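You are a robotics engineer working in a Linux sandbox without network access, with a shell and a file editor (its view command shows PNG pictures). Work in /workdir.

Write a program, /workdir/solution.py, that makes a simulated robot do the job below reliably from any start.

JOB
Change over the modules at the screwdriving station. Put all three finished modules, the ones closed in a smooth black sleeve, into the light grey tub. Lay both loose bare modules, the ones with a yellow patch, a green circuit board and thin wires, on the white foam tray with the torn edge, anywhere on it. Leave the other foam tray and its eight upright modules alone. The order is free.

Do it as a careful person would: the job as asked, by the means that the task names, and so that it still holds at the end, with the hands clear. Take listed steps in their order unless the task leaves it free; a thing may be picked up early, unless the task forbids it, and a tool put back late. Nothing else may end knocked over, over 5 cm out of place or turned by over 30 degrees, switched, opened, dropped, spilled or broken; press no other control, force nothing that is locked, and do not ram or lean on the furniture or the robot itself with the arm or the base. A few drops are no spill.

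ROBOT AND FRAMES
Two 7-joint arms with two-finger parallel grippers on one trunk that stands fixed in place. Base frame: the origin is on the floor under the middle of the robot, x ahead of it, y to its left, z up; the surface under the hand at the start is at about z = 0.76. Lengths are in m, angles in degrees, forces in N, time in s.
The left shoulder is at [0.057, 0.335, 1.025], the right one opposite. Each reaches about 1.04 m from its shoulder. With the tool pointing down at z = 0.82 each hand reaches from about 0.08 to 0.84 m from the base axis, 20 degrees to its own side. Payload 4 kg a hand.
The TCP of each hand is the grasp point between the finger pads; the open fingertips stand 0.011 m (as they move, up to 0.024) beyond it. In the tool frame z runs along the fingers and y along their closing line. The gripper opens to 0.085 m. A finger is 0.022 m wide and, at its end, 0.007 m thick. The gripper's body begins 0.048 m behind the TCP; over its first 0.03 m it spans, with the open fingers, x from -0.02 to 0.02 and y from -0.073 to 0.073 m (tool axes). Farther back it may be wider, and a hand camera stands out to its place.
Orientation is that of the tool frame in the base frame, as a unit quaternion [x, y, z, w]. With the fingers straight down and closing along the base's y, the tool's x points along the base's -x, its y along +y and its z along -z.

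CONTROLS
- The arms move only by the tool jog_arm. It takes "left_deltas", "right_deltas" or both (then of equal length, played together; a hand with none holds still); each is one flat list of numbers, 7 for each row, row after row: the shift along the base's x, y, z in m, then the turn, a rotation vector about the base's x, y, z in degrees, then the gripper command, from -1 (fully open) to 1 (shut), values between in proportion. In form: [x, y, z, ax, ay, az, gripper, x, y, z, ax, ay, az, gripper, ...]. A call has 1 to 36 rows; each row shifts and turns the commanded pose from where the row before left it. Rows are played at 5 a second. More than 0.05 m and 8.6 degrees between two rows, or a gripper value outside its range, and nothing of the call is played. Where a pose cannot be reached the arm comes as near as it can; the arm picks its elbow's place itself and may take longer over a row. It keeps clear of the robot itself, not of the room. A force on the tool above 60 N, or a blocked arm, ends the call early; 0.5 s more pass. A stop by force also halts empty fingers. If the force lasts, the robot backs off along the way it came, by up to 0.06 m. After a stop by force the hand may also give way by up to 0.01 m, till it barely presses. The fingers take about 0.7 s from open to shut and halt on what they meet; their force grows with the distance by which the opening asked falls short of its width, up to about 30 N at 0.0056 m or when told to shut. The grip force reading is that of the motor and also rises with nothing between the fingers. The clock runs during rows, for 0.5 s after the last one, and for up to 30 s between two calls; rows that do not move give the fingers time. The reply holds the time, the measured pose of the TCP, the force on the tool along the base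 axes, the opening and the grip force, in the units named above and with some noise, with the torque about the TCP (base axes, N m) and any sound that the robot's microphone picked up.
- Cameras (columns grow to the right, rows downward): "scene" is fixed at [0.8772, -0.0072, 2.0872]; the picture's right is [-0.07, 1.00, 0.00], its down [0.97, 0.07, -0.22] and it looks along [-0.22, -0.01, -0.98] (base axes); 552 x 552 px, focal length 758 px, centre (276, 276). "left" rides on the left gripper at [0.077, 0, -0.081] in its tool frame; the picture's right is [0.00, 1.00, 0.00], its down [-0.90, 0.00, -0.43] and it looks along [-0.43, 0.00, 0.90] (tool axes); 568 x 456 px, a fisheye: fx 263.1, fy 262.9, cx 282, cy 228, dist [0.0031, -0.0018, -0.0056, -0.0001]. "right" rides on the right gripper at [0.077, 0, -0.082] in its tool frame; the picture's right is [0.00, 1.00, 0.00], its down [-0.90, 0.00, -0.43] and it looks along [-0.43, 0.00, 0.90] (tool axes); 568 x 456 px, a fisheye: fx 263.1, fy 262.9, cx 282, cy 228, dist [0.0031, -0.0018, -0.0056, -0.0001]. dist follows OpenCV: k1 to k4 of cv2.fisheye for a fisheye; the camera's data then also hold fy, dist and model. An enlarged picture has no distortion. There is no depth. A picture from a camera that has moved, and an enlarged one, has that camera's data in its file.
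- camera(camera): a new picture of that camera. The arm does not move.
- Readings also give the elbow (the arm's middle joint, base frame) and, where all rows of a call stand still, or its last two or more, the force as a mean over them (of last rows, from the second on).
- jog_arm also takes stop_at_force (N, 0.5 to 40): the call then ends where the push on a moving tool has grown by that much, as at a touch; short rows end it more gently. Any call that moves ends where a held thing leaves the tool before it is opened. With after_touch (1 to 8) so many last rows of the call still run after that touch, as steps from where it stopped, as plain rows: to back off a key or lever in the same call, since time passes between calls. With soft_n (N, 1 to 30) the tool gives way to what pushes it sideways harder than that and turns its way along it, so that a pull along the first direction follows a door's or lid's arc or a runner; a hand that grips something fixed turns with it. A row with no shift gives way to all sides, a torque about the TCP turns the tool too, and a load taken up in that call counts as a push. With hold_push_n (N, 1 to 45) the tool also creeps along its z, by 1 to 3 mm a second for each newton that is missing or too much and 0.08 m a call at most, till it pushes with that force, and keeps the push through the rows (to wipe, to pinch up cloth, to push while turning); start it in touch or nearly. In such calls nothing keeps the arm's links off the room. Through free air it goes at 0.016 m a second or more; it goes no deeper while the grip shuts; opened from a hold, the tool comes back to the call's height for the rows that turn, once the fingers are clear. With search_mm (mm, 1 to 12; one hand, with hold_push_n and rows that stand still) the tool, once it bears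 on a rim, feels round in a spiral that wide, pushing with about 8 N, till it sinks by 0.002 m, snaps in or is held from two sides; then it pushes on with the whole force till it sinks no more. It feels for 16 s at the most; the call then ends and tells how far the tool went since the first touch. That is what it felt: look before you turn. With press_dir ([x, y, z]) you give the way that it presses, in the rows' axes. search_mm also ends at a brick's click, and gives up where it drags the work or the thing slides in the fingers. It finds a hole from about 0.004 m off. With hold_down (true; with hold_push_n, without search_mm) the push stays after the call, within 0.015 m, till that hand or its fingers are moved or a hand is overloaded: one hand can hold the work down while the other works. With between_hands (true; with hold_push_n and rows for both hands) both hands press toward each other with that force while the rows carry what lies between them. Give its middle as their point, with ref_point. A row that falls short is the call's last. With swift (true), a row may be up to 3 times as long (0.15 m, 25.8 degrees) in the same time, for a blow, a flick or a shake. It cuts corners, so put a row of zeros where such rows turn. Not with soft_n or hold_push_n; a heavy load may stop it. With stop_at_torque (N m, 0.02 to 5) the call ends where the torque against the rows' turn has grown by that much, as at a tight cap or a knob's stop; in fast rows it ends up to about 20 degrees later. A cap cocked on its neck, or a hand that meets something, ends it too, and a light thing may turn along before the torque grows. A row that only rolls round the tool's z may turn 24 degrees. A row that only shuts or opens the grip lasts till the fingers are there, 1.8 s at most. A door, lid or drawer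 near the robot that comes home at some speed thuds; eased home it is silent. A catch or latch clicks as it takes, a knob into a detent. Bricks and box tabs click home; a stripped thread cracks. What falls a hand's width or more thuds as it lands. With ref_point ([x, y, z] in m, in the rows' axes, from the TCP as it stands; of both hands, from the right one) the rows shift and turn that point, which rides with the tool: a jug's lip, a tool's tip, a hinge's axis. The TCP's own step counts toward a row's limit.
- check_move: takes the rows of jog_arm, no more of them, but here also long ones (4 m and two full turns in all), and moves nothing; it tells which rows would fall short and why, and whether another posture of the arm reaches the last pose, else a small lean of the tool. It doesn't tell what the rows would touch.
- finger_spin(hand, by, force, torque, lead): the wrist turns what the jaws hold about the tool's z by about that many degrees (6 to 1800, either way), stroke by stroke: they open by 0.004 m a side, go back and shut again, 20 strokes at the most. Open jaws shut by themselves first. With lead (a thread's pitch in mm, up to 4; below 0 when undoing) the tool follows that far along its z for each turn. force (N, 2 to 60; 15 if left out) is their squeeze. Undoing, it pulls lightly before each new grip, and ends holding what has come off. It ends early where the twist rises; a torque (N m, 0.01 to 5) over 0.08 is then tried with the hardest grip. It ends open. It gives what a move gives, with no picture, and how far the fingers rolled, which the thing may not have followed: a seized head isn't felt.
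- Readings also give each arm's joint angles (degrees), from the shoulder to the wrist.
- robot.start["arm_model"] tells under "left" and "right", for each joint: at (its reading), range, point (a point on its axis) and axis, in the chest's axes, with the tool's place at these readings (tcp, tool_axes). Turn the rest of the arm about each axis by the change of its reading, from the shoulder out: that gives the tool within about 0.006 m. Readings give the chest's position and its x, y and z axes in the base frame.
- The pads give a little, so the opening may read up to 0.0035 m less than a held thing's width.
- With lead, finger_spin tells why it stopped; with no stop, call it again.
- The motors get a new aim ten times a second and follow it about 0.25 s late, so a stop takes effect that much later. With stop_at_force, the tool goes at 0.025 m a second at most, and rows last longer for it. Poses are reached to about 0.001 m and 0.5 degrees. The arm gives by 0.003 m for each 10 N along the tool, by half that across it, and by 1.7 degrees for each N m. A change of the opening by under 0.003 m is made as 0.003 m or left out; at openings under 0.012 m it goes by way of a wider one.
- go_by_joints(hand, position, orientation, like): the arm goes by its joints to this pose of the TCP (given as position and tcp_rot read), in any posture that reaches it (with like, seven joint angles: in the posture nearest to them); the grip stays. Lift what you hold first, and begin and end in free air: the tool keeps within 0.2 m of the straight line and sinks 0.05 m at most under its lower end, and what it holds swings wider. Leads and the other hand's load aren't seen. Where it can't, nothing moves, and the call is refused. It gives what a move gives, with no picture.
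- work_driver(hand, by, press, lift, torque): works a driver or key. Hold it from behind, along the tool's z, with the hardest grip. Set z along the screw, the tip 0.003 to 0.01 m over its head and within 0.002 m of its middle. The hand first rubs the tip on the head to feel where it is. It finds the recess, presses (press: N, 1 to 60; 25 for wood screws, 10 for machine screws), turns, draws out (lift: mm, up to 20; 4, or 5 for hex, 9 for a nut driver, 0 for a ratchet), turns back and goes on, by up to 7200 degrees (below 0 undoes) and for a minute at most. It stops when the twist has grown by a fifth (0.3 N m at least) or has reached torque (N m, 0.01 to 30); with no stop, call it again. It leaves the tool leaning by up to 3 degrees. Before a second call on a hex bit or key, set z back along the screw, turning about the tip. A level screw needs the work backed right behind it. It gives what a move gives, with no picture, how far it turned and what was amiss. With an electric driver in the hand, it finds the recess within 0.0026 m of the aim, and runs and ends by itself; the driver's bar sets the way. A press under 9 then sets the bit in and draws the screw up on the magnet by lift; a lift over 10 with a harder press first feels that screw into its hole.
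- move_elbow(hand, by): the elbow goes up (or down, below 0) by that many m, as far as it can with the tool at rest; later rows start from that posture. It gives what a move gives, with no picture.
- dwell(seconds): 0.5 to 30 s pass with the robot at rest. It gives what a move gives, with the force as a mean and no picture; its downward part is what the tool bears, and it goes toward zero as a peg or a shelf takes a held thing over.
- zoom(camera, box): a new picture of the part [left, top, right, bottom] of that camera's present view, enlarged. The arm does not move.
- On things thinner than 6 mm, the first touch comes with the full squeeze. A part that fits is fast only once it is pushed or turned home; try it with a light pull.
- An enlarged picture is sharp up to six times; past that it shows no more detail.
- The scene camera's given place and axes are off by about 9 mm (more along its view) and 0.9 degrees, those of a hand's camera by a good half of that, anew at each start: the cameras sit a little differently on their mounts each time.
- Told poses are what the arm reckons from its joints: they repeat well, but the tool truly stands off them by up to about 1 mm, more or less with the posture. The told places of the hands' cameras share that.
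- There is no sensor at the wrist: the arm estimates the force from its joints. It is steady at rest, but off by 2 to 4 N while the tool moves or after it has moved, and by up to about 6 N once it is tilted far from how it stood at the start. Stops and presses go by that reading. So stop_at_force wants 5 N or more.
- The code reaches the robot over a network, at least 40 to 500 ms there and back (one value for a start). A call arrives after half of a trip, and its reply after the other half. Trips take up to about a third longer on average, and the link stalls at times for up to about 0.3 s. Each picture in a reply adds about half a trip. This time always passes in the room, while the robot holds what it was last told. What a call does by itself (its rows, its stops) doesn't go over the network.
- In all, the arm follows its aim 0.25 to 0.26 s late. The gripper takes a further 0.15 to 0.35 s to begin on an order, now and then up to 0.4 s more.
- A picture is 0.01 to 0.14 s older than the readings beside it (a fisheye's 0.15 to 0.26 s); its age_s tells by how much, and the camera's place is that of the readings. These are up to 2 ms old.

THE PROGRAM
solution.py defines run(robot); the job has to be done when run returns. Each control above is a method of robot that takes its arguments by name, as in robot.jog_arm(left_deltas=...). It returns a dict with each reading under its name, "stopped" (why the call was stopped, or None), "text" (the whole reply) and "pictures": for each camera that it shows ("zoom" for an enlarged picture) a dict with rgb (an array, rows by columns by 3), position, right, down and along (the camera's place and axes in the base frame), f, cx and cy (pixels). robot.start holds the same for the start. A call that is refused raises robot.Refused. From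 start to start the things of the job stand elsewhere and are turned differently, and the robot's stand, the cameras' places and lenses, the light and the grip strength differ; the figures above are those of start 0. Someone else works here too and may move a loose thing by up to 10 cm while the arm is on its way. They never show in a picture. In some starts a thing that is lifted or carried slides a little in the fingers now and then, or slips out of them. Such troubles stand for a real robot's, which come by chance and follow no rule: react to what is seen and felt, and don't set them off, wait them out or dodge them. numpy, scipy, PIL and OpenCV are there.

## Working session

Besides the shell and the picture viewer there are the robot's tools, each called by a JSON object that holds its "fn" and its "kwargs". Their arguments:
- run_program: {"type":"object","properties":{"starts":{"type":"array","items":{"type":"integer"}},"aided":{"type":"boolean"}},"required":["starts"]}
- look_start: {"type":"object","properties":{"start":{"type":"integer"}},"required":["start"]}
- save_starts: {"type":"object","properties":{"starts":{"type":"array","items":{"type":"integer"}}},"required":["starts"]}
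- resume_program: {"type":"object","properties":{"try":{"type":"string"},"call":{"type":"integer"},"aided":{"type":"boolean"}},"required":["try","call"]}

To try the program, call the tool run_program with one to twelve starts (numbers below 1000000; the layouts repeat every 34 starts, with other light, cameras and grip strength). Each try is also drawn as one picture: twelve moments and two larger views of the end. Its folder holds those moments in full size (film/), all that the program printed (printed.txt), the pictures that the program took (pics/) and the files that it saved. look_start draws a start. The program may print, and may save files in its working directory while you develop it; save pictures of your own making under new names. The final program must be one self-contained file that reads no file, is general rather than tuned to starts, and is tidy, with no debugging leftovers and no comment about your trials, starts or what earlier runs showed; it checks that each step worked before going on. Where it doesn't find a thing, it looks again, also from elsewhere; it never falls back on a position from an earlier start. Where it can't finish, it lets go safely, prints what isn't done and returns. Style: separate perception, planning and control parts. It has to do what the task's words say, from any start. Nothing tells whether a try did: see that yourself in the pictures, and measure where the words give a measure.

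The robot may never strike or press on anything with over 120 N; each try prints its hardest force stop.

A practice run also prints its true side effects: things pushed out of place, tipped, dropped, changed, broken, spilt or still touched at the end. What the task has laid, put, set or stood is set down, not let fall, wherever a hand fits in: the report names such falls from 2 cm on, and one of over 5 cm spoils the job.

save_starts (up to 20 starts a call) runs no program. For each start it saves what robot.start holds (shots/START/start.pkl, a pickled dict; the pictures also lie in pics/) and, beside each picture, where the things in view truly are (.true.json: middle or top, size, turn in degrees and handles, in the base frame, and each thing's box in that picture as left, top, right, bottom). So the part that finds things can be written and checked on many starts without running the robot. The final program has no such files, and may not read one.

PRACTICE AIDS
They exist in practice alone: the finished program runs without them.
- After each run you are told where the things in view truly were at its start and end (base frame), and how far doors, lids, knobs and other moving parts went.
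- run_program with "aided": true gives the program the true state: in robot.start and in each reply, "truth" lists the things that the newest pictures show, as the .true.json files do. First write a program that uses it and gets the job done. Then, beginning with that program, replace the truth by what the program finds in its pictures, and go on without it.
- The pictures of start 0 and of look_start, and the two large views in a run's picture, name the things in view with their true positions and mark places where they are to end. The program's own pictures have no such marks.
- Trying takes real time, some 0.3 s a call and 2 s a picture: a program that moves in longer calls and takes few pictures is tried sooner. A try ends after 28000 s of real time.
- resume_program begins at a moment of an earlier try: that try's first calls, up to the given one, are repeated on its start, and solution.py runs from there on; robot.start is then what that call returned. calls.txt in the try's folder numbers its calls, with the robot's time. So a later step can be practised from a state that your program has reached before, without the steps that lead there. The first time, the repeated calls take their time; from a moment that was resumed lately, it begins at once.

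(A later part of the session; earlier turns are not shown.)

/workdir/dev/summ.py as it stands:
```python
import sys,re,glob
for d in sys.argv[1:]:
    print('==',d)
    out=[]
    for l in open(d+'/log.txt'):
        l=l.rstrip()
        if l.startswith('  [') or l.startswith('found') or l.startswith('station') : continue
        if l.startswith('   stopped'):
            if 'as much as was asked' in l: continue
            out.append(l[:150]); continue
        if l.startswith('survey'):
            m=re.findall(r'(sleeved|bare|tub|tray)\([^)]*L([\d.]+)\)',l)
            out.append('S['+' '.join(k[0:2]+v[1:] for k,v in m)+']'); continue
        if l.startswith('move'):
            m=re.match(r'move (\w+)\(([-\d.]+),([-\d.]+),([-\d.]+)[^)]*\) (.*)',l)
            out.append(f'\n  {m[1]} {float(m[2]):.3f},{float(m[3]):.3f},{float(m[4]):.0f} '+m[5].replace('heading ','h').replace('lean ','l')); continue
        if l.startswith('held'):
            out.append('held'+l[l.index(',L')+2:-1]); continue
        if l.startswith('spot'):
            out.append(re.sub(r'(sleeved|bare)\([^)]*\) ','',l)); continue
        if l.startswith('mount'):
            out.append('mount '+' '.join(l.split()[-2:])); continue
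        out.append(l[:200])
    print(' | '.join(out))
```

```bash
cd /workdir && python dev/summ.py runs/008_start*
```

```text
== runs/008_start2
mount 0.8873 0.0701 | mount 0.9084 0.0292 | scene gaps [[-0.0091, 0.0006], [-0.0071, 0.0006]] | S[sl.75 sl.54 sl.43 ba.51 ba.49 tu.76 tr.64] | 
  sleeved 0.495,-0.065,154 left l24 h-26 layout 0.2 t 39.9 | grip 0.0353 0.0354 | held0.63 | spot layout 0.1732 slid -0.0004 | touch 0.0008 True | S[sl.59 sl.53 sl.44 ba.50 ba.49 tu.78 tr.64] | 
  sleeved 0.838,-0.085,-92 right l36 h-2 layout 1.7 t 112.8 | grip 0.0389 0.039 | held0.47 | spot layout 0.2933 slid 0.0005 | touch -0.0003 False | S[sl.59 sl.57 sl.54 ba.50 ba.49 tu.79 tr.72] | 
  sleeved 0.773,-0.127,-90 right l30 h0 layout 4.7 t 177.9 | grip 0.0396 0.039 | held0.59 | spot layout 0.4067 slid 0.0008 | touch 0.0003 True | S[sl.60 sl.59 sl.58 ba.51 ba.49 tu.79 tr.75] | 
  bare 0.615,0.052,-176 right l24 h4 tray 0.3 t 245.3 | grip 0.0353 0.0354 | held0.43 | spot tray 0.0948 slid 0.0004 | touch -0.001 False | S[sl.61 sl.58 sl.58 ba.50 ba.32 tu.79 tr.70] | 
  bare 0.488,0.081,76 right l12 h76 tray 0.8 t 305.2 | grip 0.0353 0.0354 | held0.71 | spot tray 1.065 slid 0.0004 | touch 0.0005 False | S[sl.60 sl.58 sl.58 ba.33 ba.32 tu.80 tr.67]
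== runs/008_start3
mount 0.9101 0.0634 | mount 0.8665 0.0371 | scene gaps [[0.0021, 0.0003], [0.0064, 0.0005]] | S[sl.64 sl.52 sl.33 ba.38 ba.37 tu.71 tr.63] | 
  sleeved 0.642,-0.130,-57 left l24 h-57 layout 0.2 t 38.8 | grip 0.0352 0.0354 | held0.55 | spot layout 0.1943 slid 0.0004 | touch 0.0002 True | S[sl.52 sl.43 sl.33 ba.38 ba.37 tu.70 tr.63] | 
  sleeved 0.907,-0.168,-92 right l36 h-2 layout 2.0 t 111.7 | grip 0.0387 0.039 | held0.50 | spot layout 0.5782 slid 0.0003 | touch 0.0001 True | S[sl.52 sl.52 sl.44 ba.39 ba.37 tu.71 tr.69] | 
  sleeved 0.841,-0.209,-94 right l30 h-4 layout 8.6 t 173.8 | grip 0.0393 0.039 | held0.62 | spot layout 4.2701 slid 0.0009 | touch 0.0001 True | S[sl.44 sl.34 sl.24 ba.39 ba.37 tu.72 tr.72] | 
  bare 0.668,0.082,-157 right l30 h23 tray 0.2 t 238.4 | grip 0.0352 0.0354 | held0.37 | spot tray 0.0516 slid 0.001 | touch 0.0006 True | S[sl.44 sl.35 sl.25 ba.44 ba.38 tu.72 tr.68] | 
  bare 0.615,-0.014,-97 right l30 h83 tray 1.4 t 299.3 | grip 0.0352 0.0354 | held0.32 | spot tray 0.639 slid 0.0 | touch -0.0005 False | S[sl.44 sl.34 sl.24 ba.44 ba.43 tu.72 tr.64]
== runs/008_start4
mount 0.8927 0.0313 | mount 0.8972 0.036 | scene gaps [[-0.0061, -0.0198], [-0.0036, -0.0221]] | S[sl.75 sl.56 sl.47 ba.53 ba.53 tu.81 tr.62] | 
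  sleeved 0.671,-0.110,149 left l24 h-31 layout 0.2 t 37.0 | grip 0.0351 0.0354 |    stopped: stopped in row 5 (left hand): the held thing left the tool; the commanded pose is now the measured one t 74.2 | S[sl.75 sl.56 sl.47 ba.53 ba.53 tu.81 tr.62] | 
  sleeved 0.678,-0.091,152 left l24 h-28 layout 0.2 t 79.6 | grip 0.0351 0.0354 | held0.57 | spot layout 0.1997 slid 0.0005 | touch 0.0026 True | S[sl.56 sl.56 sl.47 ba.53 ba.53 tu.83 tr.62] | 
  sleeved 0.877,-0.150,-90 right l33 h0 layout 1.5 t 143.3 | grip 0.0387 0.039 | held0.49 | spot layout 0.2006 slid 0.0002 | touch 0.0001 False | S[sl.57 sl.56 sl.55 ba.53 ba.52 tu.84 tr.69] | 
  sleeved 0.813,-0.194,-90 right l30 h0 layout 3.7 t 202.8 | PICK FAILED 0.0231 | S[sl.57 sl.56 sl.55 ba.53 ba.53 tu.84 tr.70] | 
  sleeved 0.813,-0.194,-90 right l30 h0 layout 6.7 t 240.0 | grip 0.0393 0.039 | held0.58 | spot layout 0.2726 slid 0.0005 | touch 0.0008 True | S[sl.61 sl.59 sl.57 ba.53 ba.53 tu.83 tr.72] | 
  bare 0.585,-0.095,-166 right l24 h14 tray 0.1 t 299.0 | grip 0.0351 0.0354 |    stopped: stopped in row 7 (right hand): the held thing left the tool; the commanded pose is now the measured one t 334.7 | S[sl.61 sl.59 sl.57 ba.54 ba.53 tu.83 tr.72] | 
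  bare 0.669,-0.119,-174 right l24 h6 tray 0.1 t 339.3 | grip 0.0351 0.0354 | held0.62 | spot tray 0.0631 slid 0.0006 | touch 0.0006 True | S[sl.61 sl.59 sl.57 ba.53 ba.40 tu.83 tr.68] | 
  bare 0.514,0.019,114 right l9 h114 tray 1.7 t 394.0 | grip 0.0351 0.0354 | held0.72 | spot tray 0.2844 slid 0.0002 | touch 0.0007 True | S[sl.61 sl.59 sl.57 ba.40 ba.35 tu.83 tr.65]
== runs/008_start5
mount 0.9059 0.0307 | mount 0.8748 0.0395 | scene gaps [[-0.0157, -0.009], [-0.0154, -0.007]] | S[sl.65 sl.43 sl.33 ba.39 ba.37 tu.60 tr.59] | 
  sleeved 0.710,-0.173,-6 left l30 h-6 layout 0.7 t 37.4 | grip 0.0353 0.0354 | held0.57 | spot layout 0.2001 slid 0.0005 | touch -0.0003 False | S[sl.55 sl.42 sl.33 ba.39 ba.37 tu.62 tr.59] | 
  sleeved 0.891,-0.248,85 right l33 h-5 layout 1.6 t 108.6 | grip 0.0392 0.039 | held0.46 | spot layout 0.2665 slid 0.0027 | touch 0.001 True | S[sl.62 sl.54 sl.43 ba.40 ba.37 tu.61 tr.66] | 
  sleeved 0.822,-0.282,-94 right l30 h-5 layout 4.5 t 166.6 | grip 0.04 0.039 | held0.49 | spot layout 0.1967 slid -0.0005 | touch 0.0022 True | S[sl.62 sl.61 sl.53 ba.39 ba.37 tu.63 tr.68] | 
  bare 0.695,0.132,-0 right l24 h0 tray 0.3 t 225.6 | grip 0.0347 0.0354 | held0.54 | spot tray 0.0473 slid -0.0003 | touch 0.0006 True | S[sl.62 sl.62 sl.54 ba.40 ba.32 tu.62 tr.63] | 
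  bare 0.721,-0.043,88 right l12 h88 tray 2.1 t 285.7 | grip 0.0353 0.0354 | held0.70 | spot tray 0.2335 slid 0.001 | touch 0.0006 True | S[sl.62 sl.61 sl.54 ba.34 ba.29 tu.62 tr.59]
== runs/008_start6
mount 0.8556 0.0534 | mount 0.8934 0.0683 | scene gaps [[-0.0098, 0.0119], [-0.0081, 0.0122]] | S[sl.75 sl.54 sl.46 ba.55 ba.45 tu.77 tr.61] | 
  sleeved 0.615,-0.073,-66 left l24 h-66 layout 0.4 t 36.8 | grip 0.0352 0.0354 | held0.56 | spot layout 0.1951 slid 0.0001 | touch 0.0219 True | held0.53 | spot layout 0.1936 slid -0.0002 | touch 0.0007 False | S[sl.54 sl.50 sl.46 ba.55 ba.45 tu.78 tr.61] | 
  sleeved 0.867,-0.150,-91 right l33 h-1 layout 1.5 t 111.8 | grip 0.0392 0.039 | held0.52 | spot layout 0.2235 slid 0.0004 | touch 0.0009 True | S[sl.63 sl.54 sl.51 ba.55 ba.45 tu.79 tr.68] | 
  sleeved 0.801,-0.192,-91 right l30 h-1 layout 4.5 t 167.3 | grip 0.0396 0.039 | held0.59 | spot layout 0.2456 slid 0.0004 | touch 0.0013 True | S[sl.62 sl.60 sl.50 ba.55 ba.45 tu.79 tr.69] | 
  bare 0.533,-0.003,-114 right l24 h66 tray 0.3 t 224.2 | grip 0.0352 0.0354 | held0.41 | spot tray 0.0584 slid 0.0004 | touch 0.0011 True | S[sl.62 sl.60 sl.50 ba.45 ba.36 tu.79 tr.66] | 
  bare 0.598,0.158,96 right l24 h96 tray 0.8 t 280.3 | grip 0.0348 0.0354 | held0.63 | spot tray 0.2867 slid 0.0002 | touch 0.0004 True | S[sl.62 sl.60 sl.50 ba.35 ba.31 tu.79 tr.63]
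== runs/008_start7
mount 0.869 0.0435 | mount 0.8797 0.0388 | scene gaps [[-0.0025, -0.0046], [-0.0026, -0.0061]] | S[sl.69 sl.45 sl.29 ba.41 ba.28 tu.66 tr.65] | 
  sleeved 0.498,-0.119,-96 left l24 h-96 layout 0.6 t 37.1 | grip 0.0 0.0354 | PICK FAILED 0.0005 | S[sl.67 sl.45 sl.28 ba.41 ba.28 tu.66 tr.65] | 
  sleeved 0.465,-0.053,-97 left l24 h-97 layout 0.7 t 82.9 | grip 0.0352 0.0354 | held0.55 | spot layout 0.1952 slid -0.0001 | touch 0.0035 True | S[sl.46 sl.40 sl.29 ba.41 ba.28 tu.65 tr.65] | 
  sleeved 0.867,-0.164,88 right l30 h-2 layout 1.4 t 147.9 | grip 0.0387 0.039 | held0.49 | spot layout 0.224 slid 0.0005 | touch 0.0039 True | S[sl.53 sl.43 sl.40 ba.41 ba.28 tu.66 tr.71] | 
  sleeved 0.802,-0.203,-90 right l30 h0 layout 9.2 t 206.4 | grip 0.0392 0.039 | held0.61 | spot layout 4.3475 slid 0.0007 | touch 0.0002 True | S[sl.49 sl.48 sl.40 ba.41 ba.28 tu.67 tr.74] | 
  bare 0.656,0.169,45 right l24 h45 tray 0.1 t 264.9 | grip 0.0352 0.0354 | held0.60 | spot tray 0.0634 slid 0.0006 | touch 0.0008 True | S[sl.49 sl.48 sl.40 ba.41 ba.38 tu.67 tr.70] | 
  bare 0.552,-0.060,87 right l12 h87 tray 1.1 t 324.9 | grip 0.0352 0.0354 | held0.64 | spot tray 0.8868 slid 0.0001 | touch 0.0004 True | S[sl.49 sl.48 sl.40 ba.38 ba.38 tu.67 tr.65]
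```

{"fn": "run_program", "kwargs": {"starts": [8,9,10,11,12,13], "aided": true}}

```text
start 8: the program ran to its end; ended at 342 s after 128 calls; force stops 0; side effects: none; picture: runs/009_start8/film.png
truly, at the start (base frame, m): finished module middle [0.767, -0.119, 0.783], turned -88.0 degrees; pass tub middle [0.726, 0.141, 0.777], turned -88.0 degrees; finished module middle [0.83, -0.072, 0.783], turned -88.0 degrees; sleeved module middle [0.634, -0.019, 0.769], turned -117.0 degrees; electronics module middle [0.433, 0.181, 0.769], turned -161.0 degrees; torn foam tray top [0.78, -0.084, 0.774], turned -91.0 degrees; electronics module middle [0.615, 0.134, 0.769], turned 41.0 degrees; screwdriver direction switch middle [0.547, -0.354, 0.8], slid to -0.004 (shut -0.004, open 0.004); feeder power switch middle [0.741, -0.425, 1.075], turned to 24.0 degrees (shut -24.0, open 24.0); screwdriver hose bundle middle [0.676, -0.424, 0.767]; screwdriver trigger middle [0.595, -0.316, 0.803], turned to -0.0 degrees (shut 0.0, open 3.0); tape strip middle [0.673, 0.066, 0.76], turned -88.0 degrees
truly, at the end (base frame, m): finished module middle [0.709, 0.117, 0.773], turned -86.0 degrees; pass tub middle [0.726, 0.141, 0.777], turned -88.0 degrees; finished module middle [0.748, 0.12, 0.773], turned -88.0 degrees; sleeved module middle [0.725, 0.18, 0.773], turned 179.0 degrees; electronics module middle [0.791, -0.117, 0.783], turned 179.0 degrees; torn foam tray top [0.78, -0.084, 0.774], turned -91.0 degrees; electronics module middle [0.777, -0.063, 0.783], turned -2.0 degrees; screwdriver direction switch middle [0.547, -0.354, 0.8], slid to -0.004 (shut -0.004, open 0.004); screwdriver trigger middle [0.595, -0.316, 0.803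], turned to -0.0 degrees (shut 0.0, open 3.0); clear screw tube middle [0.655, -0.309, 0.823]; auto-feed screwdriver middle [0.633, -0.264, 0.782], turned -138.0 degrees; feeder power switch middle [0.741, -0.425, 1.075], turned to 24.0 degrees (shut -24.0, open 24.0); screwdriver hose bundle middle [0.676, -0.424, 0.767]; module holder middle [0.626, 0.637, 0.775], turned -85.0 degrees; vibration dial middle [0.764, -0.353, 1.068], turned to -0.0 degrees (shut -110.0, open 110.0); separator door middle [0.77, -0.285, 0.974], turned to 0.0 degrees (shut 0.0, open 110.0)
truly, parts that move: screwdriver direction switch slides from -4 (shut) to 4 (open) mm: -4 at the start, -4 to -4 on the way, -4 at the end; feeder power switch turns from -24 (shut) to 24 (open) degrees: 24 at the start, 24 to 24 on the way, 24 at the end; screwdriver trigger turns from 0 (shut) to 3 (open) degrees: -0 at the start, -0 to -0 on the way, -0 at the end; vibration dial turns from -110 (shut) to 110 (open) degrees: -0 at the start, -0 to -0 on the way, -0 at the end; separator door turns from 0 (shut) to 110 (open) degrees: 0 at the start, 0 to 0 on the way, 0 at the end; manual feed button slides from 0 (shut) to 2 (open) mm: -0 at the start, -0 to -0 on the way, -0 at the end; change bit button slides from 0 (shut) to 2 (open) mm: -0 at the start, -0 to -0 on the way, -0 at the end
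Done: three modules in the tub, two on the tray.
cpu 139

start 9: the program ran to its end; ended at 362 s after 121 calls; force stops 0; side effects: none; picture: runs/009_start9/film.png
truly, at the start (base frame, m): finished module middle [0.831, -0.161, 0.783], turned -91.0 degrees; pass tub middle [0.807, 0.1, 0.777], turned -91.0 degrees; finished module middle [0.897, -0.118, 0.783], turned -91.0 degrees; sleeved module middle [0.611, -0.112, 0.769], turned 92.0 degrees; electronics module middle [0.679, 0.164, 0.769], turned 62.0 degrees; torn foam tray top [0.846, -0.128, 0.774], turned -95.0 degrees; electronics module middle [0.715, -0.052, 0.769], turned 41.0 degrees; screwdriver trigger middle [0.646, -0.347, 0.803], turned to -0.0 degrees (shut 0.0, open 3.0); screwdriver direction switch middle [0.596, -0.382, 0.8], slid to -0.004 (shut -0.004, open 0.004); clear screw tube middle [0.707, -0.344, 0.823]; auto-feed screwdriver middle [0.688, -0.297, 0.782], turned -141.0 degrees; separator door middle [0.823, -0.328, 0.974], turned to 0.0 degrees (shut 0.0, open 110.0); tape strip middle [0.749, 0.029, 0.76], turned -92.0 degrees; screwdriver hose bundle middle [0.72, -0.46, 0.767]; torn foam tray middle [0.84, -0.128, 0.767], turned -95.0 degrees
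truly, at the end (base frame, m): finished module middle [0.789, 0.082, 0.773], turned -93.0 degrees; pass tub middle [0.806, 0.103, 0.777], turned -92.0 degrees; finished module middle [0.827, 0.08, 0.773], turned -92.0 degrees; sleeved module middle [0.805, 0.14, 0.773], turned 174.0 degrees; electronics module middle [0.827, -0.159, 0.783], turned -6.0 degrees; torn foam tray top [0.846, -0.127, 0.774], turned -95.0 degrees; electronics module middle [0.845, -0.105, 0.783], turned -5.0 degrees; screwdriver direction switch middle [0.596, -0.382, 0.8], slid to -0.004 (shut -0.004, open 0.004); screwdriver trigger middle [0.646, -0.347, 0.803], turned to -0.0 degrees (shut 0.0, open 3.0); auto-feed screwdriver middle [0.688, -0.297, 0.782], turned -141.0 degrees; clear screw tube middle [0.707, -0.344, 0.823]; screwdriver hose bundle middle [0.72, -0.46, 0.767]
truly, parts that move: screwdriver trigger turns from 0 (shut) to 3 (open) degrees: -0 at the start, -0 to -0 on the way, -0 at the end; screwdriver direction switch slides from -4 (shut) to 4 (open) mm: -4 at the start, -4 to -4 on the way, -4 at the end; separator door turns from 0 (shut) to 110 (open) degrees: 0 at the start, 0 to 0 on the way, 0 at the end; manual feed button slides from 0 (shut) to 2 (open) mm: -0 at the start, -0 to -0 on the way, -0 at the end; change bit button slides from 0 (shut) to 2 (open) mm: -0 at the start, -0 to -0 on the way, -0 at the end
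Done: three modules in the tub, two on the tray.
cpu 140

start 10: the program ran to its end; ended at 362 s after 123 calls; force stops 0; side effects: none; picture: runs/009_start10/film.png
truly, at the start (base frame, m): finished module middle [0.85, -0.174, 0.783], turned -93.0 degrees; pass tub middle [0.834, 0.088, 0.777], turned -93.0 degrees; finished module middle [0.917, -0.134, 0.783], turned -93.0 degrees; sleeved module middle [0.712, -0.073, 0.769], turned -17.0 degrees; electronics module middle [0.567, 0.114, 0.769], turned -37.0 degrees; torn foam tray top [0.866, -0.141, 0.774], turned -97.0 degrees; electronics module middle [0.579, -0.038, 0.769], turned -50.0 degrees; screwdriver direction switch middle [0.608, -0.388, 0.8], slid to -0.004 (shut -0.004, open 0.004); screwdriver trigger middle [0.659, -0.355, 0.803], turned to -0.0 degrees (shut 0.0, open 3.0); auto-feed screwdriver middle [0.703, -0.306, 0.782], turned -143.0 degrees; clear screw tube middle [0.72, -0.353, 0.823]; tape strip middle [0.774, 0.018, 0.76], turned -94.0 degrees
truly, at the end (base frame, m): finished module middle [0.814, 0.071, 0.773], turned -94.0 degrees; pass tub middle [0.834, 0.09, 0.777], turned -94.0 degrees; finished module middle [0.853, 0.067, 0.773], turned -94.0 degrees; sleeved module middle [0.841, 0.126, 0.773], turned -6.0 degrees; electronics module middle [0.833, -0.17, 0.783], turned -7.0 degrees; torn foam tray top [0.866, -0.141, 0.774], turned -97.0 degrees; electronics module middle [0.866, -0.121, 0.783], turned -7.0 degrees; screwdriver direction switch middle [0.608, -0.388, 0.8], slid to -0.004 (shut -0.004, open 0.004); screwdriver trigger middle [0.659, -0.355, 0.803], turned to -0.0 degrees (shut 0.0, open 3.0); auto-feed screwdriver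 middle [0.703, -0.306, 0.782], turned -143.0 degrees; clear screw tube middle [0.72, -0.353, 0.823]; screwdriver hose bundle middle [0.73, -0.47, 0.767]
truly, parts that move: screwdriver direction switch slides from -4 (shut) to 4 (open) mm: -4 at the start, -4 to -4 on the way, -4 at the end; screwdriver trigger turns from 0 (shut) to 3 (open) degrees: -0 at the start, -0 to -0 on the way, -0 at the end; feeder power switch turns from -24 (shut) to 24 (open) degrees: 24 at the start, 24 to 24 on the way, 24 at the end; separator door turns from 0 (shut) to 110 (open) degrees: 0 at the start, 0 to 0 on the way, 0 at the end; manual feed button slides from 0 (shut) to 2 (open) mm: -0 at the start, -0 to -0 on the way, -0 at the end; change bit button slides from 0 (shut) to 2 (open) mm: -0 at the start, -0 to -0 on the way, -0 at the end
Done: three modules in the tub, two on the tray.
cpu 141

start 11: the program ran to its end; ended at 414 s after 137 calls; force stops 0; side effects: none; picture: runs/009_start11/film.png
truly, at the start (base frame, m): finished module middle [0.823, -0.301, 0.783], turned -97.0 degrees; pass tub middle [0.824, -0.038, 0.777], turned -97.0 degrees; finished module middle [0.893, -0.265, 0.783], turned -97.0 degrees; sleeved module middle [0.556, -0.176, 0.769], turned -92.0 degrees; electronics module middle [0.729, 0.081, 0.769], turned -90.0 degrees; torn foam tray top [0.841, -0.269, 0.774], turned -100.0 degrees; electronics module middle [0.748, -0.137, 0.769], turned 10.0 degrees; screwdriver direction switch middle [0.568, -0.498, 0.8], slid to -0.004 (shut -0.004, open 0.004); screwdriver trigger middle [0.621, -0.468, 0.803], turned to -0.0 degrees (shut 0.0, open 3.0); clear screw tube middle [0.682, -0.471, 0.823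]; auto-feed screwdriver middle [0.668, -0.422, 0.782], turned -147.0 degrees; separator door middle [0.799, -0.466, 0.974], turned to 0.0 degrees (shut 0.0, open 110.0); vibration dial middle [0.783, -0.532, 1.068], turned to -0.0 degrees (shut -110.0, open 110.0)
truly, at the end (base frame, m): finished module middle [0.802, -0.058, 0.773], turned -96.0 degrees; pass tub middle [0.824, -0.038, 0.777], turned -97.0 degrees; finished module middle [0.842, -0.064, 0.773], turned -97.0 degrees; sleeved module middle [0.836, 0.0, 0.773], turned -10.0 degrees; electronics module middle [0.86, -0.305, 0.783], turned 169.0 degrees; torn foam tray top [0.841, -0.269, 0.774], turned -100.0 degrees; electronics module middle [0.842, -0.246, 0.783], turned -10.0 degrees; screwdriver direction switch middle [0.568, -0.498, 0.8], slid to -0.004 (shut -0.004, open 0.004); screwdriver trigger middle [0.621, -0.468, 0.803], turned to -0.0 degrees (shut 0.0, open 3.0); auto-feed screwdriver middle [0.668, -0.422, 0.782], turned -147.0 degrees; clear screw tube middle [0.682, -0.471, 0.823]; screwdriver hose bundle middle [0.684, -0.588, 0.767]; separator door middle [0.799, -0.466, 0.974], turned to 0.0 degrees (shut 0.0, open 110.0)
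truly, parts that move: screwdriver direction switch slides from -4 (shut) to 4 (open) mm: -4 at the start, -4 to -4 on the way, -4 at the end; screwdriver trigger turns from 0 (shut) to 3 (open) degrees: -0 at the start, -0 to -0 on the way, -0 at the end; separator door turns from 0 (shut) to 110 (open) degrees: 0 at the start, 0 to 0 on the way, 0 at the end; vibration dial turns from -110 (shut) to 110 (open) degrees: -0 at the start, -0 to -0 on the way, -0 at the end; manual feed button slides from 0 (shut) to 2 (open) mm: -0 at the start, -0 to -0 on the way, -0 at the end; change bit button slides from 0 (shut) to 2 (open) mm: -0 at the start, -0 to -0 on the way, -0 at the end
Done: three modules in the tub, two on the tray.
cpu 172

start 12: the program ran to its end; ended at 356 s after 121 calls; force stops 0; side effects: none; picture: runs/009_start12/film.png
truly, at the start (base frame, m): finished module middle [0.75, -0.244, 0.783], turned -94.0 degrees; pass tub middle [0.739, 0.018, 0.777], turned -94.0 degrees; finished module middle [0.818, -0.205, 0.783], turned -94.0 degrees; sleeved module middle [0.487, -0.178, 0.769], turned -169.0 degrees; electronics module middle [0.568, -0.048, 0.769], turned -137.0 degrees; torn foam tray top [0.766, -0.211, 0.774], turned -98.0 degrees; electronics module middle [0.601, -0.141, 0.769], turned 158.0 degrees; screwdriver direction switch middle [0.504, -0.453, 0.8], slid to -0.004 (shut -0.004, open 0.004); screwdriver trigger middle [0.556, -0.421, 0.803], turned to -0.0 degrees (shut 0.0, open 3.0); clear screw tube middle [0.617, -0.421, 0.823]; separator door middle [0.734, -0.41, 0.974], turned to 0.0 degrees (shut 0.0, open 110.0); vibration dial middle [0.721, -0.477, 1.068], turned to -0.0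 degrees (shut -110.0, open 110.0); feeder power switch middle [0.69, -0.545, 1.075], turned to 24.0 degrees (shut -24.0, open 24.0); auto-feed screwdriver middle [0.601, -0.373, 0.782], turned -144.0 degrees; screwdriver hose bundle middle [0.625, -0.537, 0.767]; screw feeder middle [0.823, -0.53, 0.91], turned -177.0 degrees
truly, at the end (base frame, m): finished module middle [0.72, -0.002, 0.773], turned -94.0 degrees; pass tub middle [0.739, 0.02, 0.777], turned -94.0 degrees; finished module middle [0.758, -0.004, 0.773], turned -94.0 degrees; sleeved module middle [0.741, 0.058, 0.773], turned 171.0 degrees; electronics module middle [0.77, -0.191, 0.783], turned 173.0 degrees; torn foam tray top [0.767, -0.211, 0.774], turned -98.0 degrees; electronics module middle [0.785, -0.248, 0.783], turned 173.0 degrees; screwdriver direction switch middle [0.504, -0.453, 0.8], slid to -0.004 (shut -0.004, open 0.004); screwdriver trigger middle [0.556, -0.421, 0.803], turned to -0.0 degrees (shut 0.0, open 3.0); clear screw tube middle [0.617, -0.421, 0.823]; auto-feed screwdriver middle [0.601, -0.373, 0.782], turned -144.0 degrees; screwdriver hose bundle middle [0.625, -0.537, 0.767]; vibration dial middle [0.721, -0.477, 1.068], turned to -0.0 degrees (shut -110.0, open 110.0); separator door middle [0.734, -0.41, 0.974], turned to 0.0 degrees (shut 0.0, open 110.0); module holder middle [0.695, 0.523, 0.775], turned -91.0 degrees
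truly, parts that move: screwdriver direction switch slides from -4 (shut) to 4 (open) mm: -4 at the start, -4 to -4 on the way, -4 at the end; screwdriver trigger turns from 0 (shut) to 3 (open) degrees: -0 at the start, -0 to -0 on the way, -0 at the end; separator door turns from 0 (shut) to 110 (open) degrees: 0 at the start, 0 to 0 on the way, 0 at the end; vibration dial turns from -110 (shut) to 110 (open) degrees: -0 at the start, -0 to -0 on the way, -0 at the end; feeder power switch turns from -24 (shut) to 24 (open) degrees: 24 at the start, 24 to 24 on the way, 24 at the end; manual feed button slides from 0 (shut) to 2 (open) mm: -0 at the start, -0 to -0 on the way, -0 at the end; change bit button slides from 0 (shut) to 2 (open) mm: -0 at the start, -0 to -0 on the way, -0 at the end
Done: three modules in the tub, two on the tray.
cpu 155

start 13: the program ran to its end; ended at 461 s after 149 calls; force stops 0; side effects: none; picture: runs/009_start13/film.png
truly, at the start (base frame, m): finished module middle [0.743, -0.256, 0.783], turned -96.0 degrees; pass tub middle [0.738, 0.007, 0.777], turned -96.0 degrees; finished module middle [0.811, -0.218, 0.783], turned -96.0 degrees; sleeved module middle [0.625, -0.203, 0.769], turned 166.0 degrees; electronics module middle [0.514, 0.121, 0.769], turned -178.0 degrees; torn foam tray top [0.76, -0.223, 0.774], turned -99.0 degrees; electronics module middle [0.512, -0.111, 0.769], turned 101.0 degrees; screwdriver trigger middle [0.544, -0.428, 0.803], turned to -0.0 degrees (shut 0.0, open 3.0); clear screw tube middle [0.605, -0.429, 0.823]; separator door middle [0.722, -0.421, 0.974], turned to 0.0 degrees (shut 0.0, open 110.0); screwdriver direction switch middle [0.491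, -0.459, 0.8], slid to -0.004 (shut -0.004, open 0.004); auto-feed screwdriver middle [0.59, -0.381, 0.782], turned -146.0 degrees; vibration dial middle [0.707, -0.488, 1.068], turned to -0.0 degrees (shut -110.0, open 110.0); tape strip middle [0.675, -0.06, 0.76], turned -96.0 degrees; torn foam tray middle [0.754, -0.224, 0.767], turned -99.0 degrees; screwdriver hose bundle middle [0.609, -0.546, 0.767]
truly, at the end (base frame, m): finished module middle [0.717, -0.013, 0.773], turned -96.0 degrees; pass tub middle [0.738, 0.009, 0.777], turned -96.0 degrees; finished module middle [0.756, -0.018, 0.773], turned -96.0 degrees; sleeved module middle [0.739, 0.046, 0.773], turned 171.0 degrees; electronics module middle [0.779, -0.26, 0.783], turned 172.0 degrees; torn foam tray top [0.76, -0.223, 0.774], turned -99.0 degrees; electronics module middle [0.761, -0.203, 0.783], turned -9.0 degrees; screwdriver direction switch middle [0.491, -0.459, 0.8], slid to -0.004 (shut -0.004, open 0.004); screwdriver trigger middle [0.544, -0.428, 0.803], turned to -0.0 degrees (shut 0.0, open 3.0); clear screw tube middle [0.605, -0.429, 0.823]; auto-feed screwdriver middle [0.59, -0.381, 0.782], turned -146.0 degrees; screwdriver hose bundle middle [0.609, -0.546, 0.767]; separator door middle [0.722, -0.421, 0.974], turned to 0.0 degrees (shut 0.0, open 110.0); module holder middle [0.708, 0.512, 0.775], turned -93.0 degrees
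truly, parts that move: screwdriver trigger turns from 0 (shut) to 3 (open) degrees: -0 at the start, -0 to -0 on the way, -0 at the end; separator door turns from 0 (shut) to 110 (open) degrees: 0 at the start, 0 to 0 on the way, 0 at the end; screwdriver direction switch slides from -4 (shut) to 4 (open) mm: -4 at the start, -4 to -4 on the way, -4 at the end; vibration dial turns from -110 (shut) to 110 (open) degrees: -0 at the start, -0 to -0 on the way, -0 at the end; manual feed button slides from 0 (shut) to 2 (open) mm: -0 at the start, -0 to -0 on the way, -0 at the end; change bit button slides from 0 (shut) to 2 (open) mm: -0 at the start, -0 to -0 on the way, -0 at the end
Done: three modules in the tub, two on the tray.
cpu 200
```

```bash
cd /workdir && python dev/summ.py runs/009_start*
```

```text
== runs/009_start10
mount 0.8892 0.0482 | mount 0.9251 0.0653 | scene gaps [[0.0058, -0.0045], [0.0026, -0.005]] | S[sl.71 sl.54 sl.47 ba.55 ba.50 tu.81 tr.64] | 
  sleeved 0.709,-0.073,-16 left l24 h-16 layout 0.2 t 38.2 | grip 0.0351 0.0354 | held0.50 | spot layout 0.1674 slid -0.0002 | touch 0.0005 True | S[sl.54 sl.52 sl.47 ba.55 ba.50 tu.82 tr.64] | 
  sleeved 0.916,-0.128,-92 right l45 h-2 layout 1.9 t 110.5 | grip 0.0387 0.039 | held0.51 | spot layout 0.3779 slid 0.0004 | touch 0.0001 True | S[sl.59 sl.54 sl.54 ba.55 ba.49 tu.82 tr.70] | 
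  sleeved 0.850,-0.170,-91 right l33 h-1 layout 6.2 t 166.9 | grip 0.0393 0.039 | held0.63 | spot layout 1.3864 slid 0.0007 | touch -0.0003 True | S[sl.64 sl.60 sl.54 ba.54 ba.49 tu.82 tr.73] | 
  bare 0.565,-0.024,-50 left l45 h-50 tray 0.8 t 229.0 | grip 0.0348 0.0354 | held0.57 | spot tray 0.2341 slid -0.0004 | touch 0.0006 True | S[sl.64 sl.60 sl.54 ba.49 ba.37 tu.82 tr.68] | 
  bare 0.549,0.122,-33 right l15 h-33 tray 2.0 t 287.5 | grip 0.0351 0.0354 | held0.68 | spot tray 1.2828 slid 0.0001 | touch 0.0009 True | S[sl.65 sl.60 sl.54 ba.37 ba.30 tu.82 tr.64]
== runs/009_start11
mount 0.8972 0.0807 | mount 0.8773 0.0322 | scene gaps [[0.0003, 0.0086], [-0.0025, 0.0065]] | S[sl.73 sl.55 sl.49 ba.45 ba.45 tu.82 tr.63] | 
  sleeved 0.558,-0.174,-92 left l30 h-92 layout 0.9 t 38.4 | grip 0.0352 0.0354 | held0.61 | spot layout 0.3471 slid 0.0003 | touch -0.0005 True | S[sl.63 sl.56 sl.49 ba.45 ba.44 tu.83 tr.63] | 
  sleeved 0.891,-0.258,-96 right l30 h-6 layout 1.4 t 112.2 | grip 0.0388 0.039 | held0.48 | spot layout 0.2184 slid 0.0 | touch 0.0007 True | S[sl.64 sl.55 sl.55 ba.45 ba.44 tu.83 tr.70] | 
  sleeved 0.823,-0.294,-96 right l30 h-6 layout 3.8 t 173.4 | grip 0.0388 0.039 | held0.61 | spot layout 0.3233 slid 0.0003 | touch 0.0008 True | S[sl.64 sl.59 sl.56 ba.45 ba.44 tu.83 tr.72] | 
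  bare 0.726,-0.141,10 right l24 h10 tray 0.1 t 234.4 | grip 0.0 0.0354 | PICK FAILED -0.0004 | S[sl.64 sl.60 sl.56 ba.48 ba.44 tu.83 tr.72] | 
  bare 0.667,-0.129,-3 right l24 h-3 tray 0.1 t 279.6 | grip 0.0352 0.0354 | held0.62 | spot tray 0.0519 slid -0.0003 | touch 0.0001 True | S[sl.64 sl.59 sl.57 ba.44 ba.32 tu.83 tr.69] | 
  bare 0.726,0.098,-88 right l39 h92 tray 1.9 t 338.7 | grip 0.0352 0.0354 | held0.32 | spot tray 0.2724 slid 0.0 | touch 0.0 False | S[sl.64 sl.60 sl.56 ba.33 ba.31 tu.83 tr.65]
== runs/009_start12
mount 0.9142 0.0699 | mount 0.9062 0.0281 | scene gaps [[0.0053, -0.0189], [0.0077, -0.0163]] | S[sl.77 sl.58 sl.50 ba.44 ba.37 tu.52 tr.58] | 
  sleeved 0.487,-0.173,-170 right l21 h10 layout 0.4 t 38.1 | grip 0.0352 0.0354 | held0.58 | spot layout 0.3295 slid -0.0005 | touch -0.0 True | S[sl.61 sl.58 sl.49 ba.44 ba.37 tu.54 tr.58] | 
  sleeved 0.818,-0.201,-95 right l30 h-5 layout 1.4 t 105.7 | grip 0.0392 0.039 | held0.50 | spot layout 0.2376 slid 0.0005 | touch 0.0014 True | S[sl.61 sl.60 sl.58 ba.45 ba.37 tu.55 tr.65] | 
  sleeved 0.749,-0.240,-94 right l30 h-4 layout 3.8 t 164.8 | grip 0.0392 0.039 | held0.57 | spot layout 0.3146 slid 0.0009 | touch 0.0005 True | S[sl.63 sl.61 sl.60 ba.44 ba.37 tu.56 tr.67] | 
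  bare 0.581,-0.029,-140 right l24 h40 tray 0.1 t 224.9 | grip 0.0352 0.0354 | held0.41 | spot tray 0.0615 slid 0.0009 | touch 0.0004 True | S[sl.62 sl.60 sl.60 ba.44 ba.32 tu.56 tr.63] | 
  bare 0.620,-0.146,157 right l18 h-23 tray 0.9 t 283.0 | grip 0.0352 0.0354 | held0.33 | spot tray 0.2978 slid 0.0 | touch 0.0014 True | S[sl.63 sl.61 sl.59 ba.30 ba.30 tu.56 tr.59]
== runs/009_start13
mount 0.8807 0.0778 | mount 0.8274 0.0272 | scene gaps [[-0.0013, 0.0011], [0.0, 0.0011]] | S[sl.70 sl.56 sl.41 ba.51 ba.42 tu.75 tr.65] | 
  sleeved 0.629,-0.203,166 left l24 h-14 layout 0.4 t 38.2 | grip 0.0353 0.0354 | held0.62 | spot layout 0.1997 slid -0.0005 | touch 0.0005 True | S[sl.56 sl.56 sl.41 ba.51 ba.43 tu.76 tr.65] | 
  sleeved 0.811,-0.215,-96 right l30 h-6 layout 1.4 t 114.1 | grip 0.0389 0.039 | held0.51 | spot layout 0.2467 slid 0.001 | touch 0.0007 True | S[sl.57 sl.56 sl.56 ba.51 ba.43 tu.76 tr.72] | 
  sleeved 0.742,-0.252,-95 right l30 h-5 layout 4.6 t 174.9 | grip 0.0397 0.039 | held0.57 | spot layout 0.3378 slid 0.0012 | touch -0.0001 True | S[sl.62 sl.57 sl.57 ba.51 ba.43 tu.76 tr.75] | 
  bare 0.536,0.124,-178 right l24 h2 tray 0.4 t 237.1 | grip 0.0 0.0354 | PICK FAILED 0.0007 | S[sl.62 sl.58 sl.57 ba.51 ba.42 tu.76 tr.74] | 
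  bare 0.577,0.204,-177 right l24 h3 tray 0.4 t 281.7 | PICK FAILED 0.031 | S[sl.62 sl.57 sl.57 ba.51 ba.42 tu.76 tr.75] | 
  bare 0.516,-0.132,100 right l24 h100 tray 1.1 t 322.7 | grip 0.0353 0.0354 | held0.60 | spot tray 0.0752 slid 0.0003 | touch 0.0006 True | S[sl.63 sl.58 sl.58 ba.42 ba.34 tu.76 tr.70] | 
  bare 0.577,0.204,-177 right l24 h3 tray 3.6 t 383.9 | grip 0.0353 0.0354 | held0.33 | spot tray 0.2836 slid 0.0 | touch 0.0009 True | S[sl.63 sl.58 sl.57 ba.34 ba.32 tu.76 tr.66]
== runs/009_start8
mount 0.8929 0.0364 | mount 0.9167 0.0231 | scene gaps [[0.0112, 0.0063], [0.0091, 0.0045]] | S[sl.66 sl.54 sl.52 ba.51 ba.44 tu.72 tr.61] | 
  sleeved 0.637,-0.017,-117 right l33 h63 layout 1.0 t 37.3 | grip 0.0353 0.0354 | held0.60 | spot layout 0.5613 slid -0.0001 | touch 0.0012 False | S[sl.59 sl.54 sl.53 ba.52 ba.45 tu.72 tr.61] | 
  sleeved 0.829,-0.066,-87 right l30 h3 layout 1.5 t 104.8 | grip 0.0389 0.039 | held0.50 | spot layout 0.3252 slid 0.0009 | touch 0.0008 True | S[sl.65 sl.58 sl.54 ba.52 ba.45 tu.72 tr.70] | 
  sleeved 0.768,-0.113,-86 right l30 h4 layout 4.7 t 160.7 | grip 0.0401 0.039 | held0.61 | spot layout 0.3797 slid -0.0002 | touch 0.0004 True | S[sl.67 sl.66 sl.59 ba.52 ba.45 tu.73 tr.72] | 
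  bare 0.598,0.117,42 right l24 h42 tray 0.1 t 216.6 | grip 0.0353 0.0354 | held0.61 | spot tray 0.0891 slid 0.0007 | touch -0.0001 True | S[sl.68 sl.65 sl.59 ba.52 ba.35 tu.73 tr.70] | 
  bare 0.453,0.183,-161 right l24 h19 tray 0.5 t 271.8 | grip 0.0353 0.0354 | held0.35 | spot tray 0.1735 slid 0.0006 | touch -0.0009 False | S[sl.68 sl.66 sl.58 ba.32 ba.31 tu.73 tr.65]
== runs/009_start9
mount 0.87 0.0276 | mount 0.8325 0.0635 | scene gaps [[-0.0067, -0.0055], [-0.0058, -0.0048]] | S[sl.72 sl.63 sl.57 ba.49 ba.48 tu.81 tr.64] | 
  sleeved 0.610,-0.113,93 left l24 h-87 layout 0.6 t 39.0 | grip 0.0352 0.0354 | held0.58 | spot layout 0.1759 slid 0.0003 | touch 0.0001 True | S[sl.63 sl.59 sl.57 ba.49 ba.48 tu.81 tr.64] | 
  sleeved 0.895,-0.115,-92 right l42 h-2 layout 1.8 t 109.2 | grip 0.0387 0.039 | held0.49 | spot layout 0.2814 slid 0.0001 | touch -0.0003 True | S[sl.66 sl.63 sl.58 ba.50 ba.48 tu.80 tr.72] | 
  sleeved 0.829,-0.157,-91 right l33 h-1 layout 4.3 t 169.7 | grip 0.0393 0.039 | held0.59 | spot layout 0.406 slid 0.0002 | touch 0.0005 False | S[sl.67 sl.64 sl.59 ba.49 ba.48 tu.80 tr.75] | 
  bare 0.698,-0.065,40 right l24 h39 tray 0.1 t 229.8 | grip 0.0348 0.0354 | held0.64 | spot tray 0.0816 slid -0.0002 | touch -0.0 True | S[sl.67 sl.63 sl.59 ba.48 ba.35 tu.80 tr.72] | 
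  bare 0.670,0.148,61 right l24 h61 tray 0.4 t 288.0 | grip 0.0348 0.0354 | held0.63 | spot tray 0.2006 slid -0.001 | touch 0.0004 True | S[sl.67 sl.63 sl.59 ba.34 ba.33 tu.80 tr.69]
```

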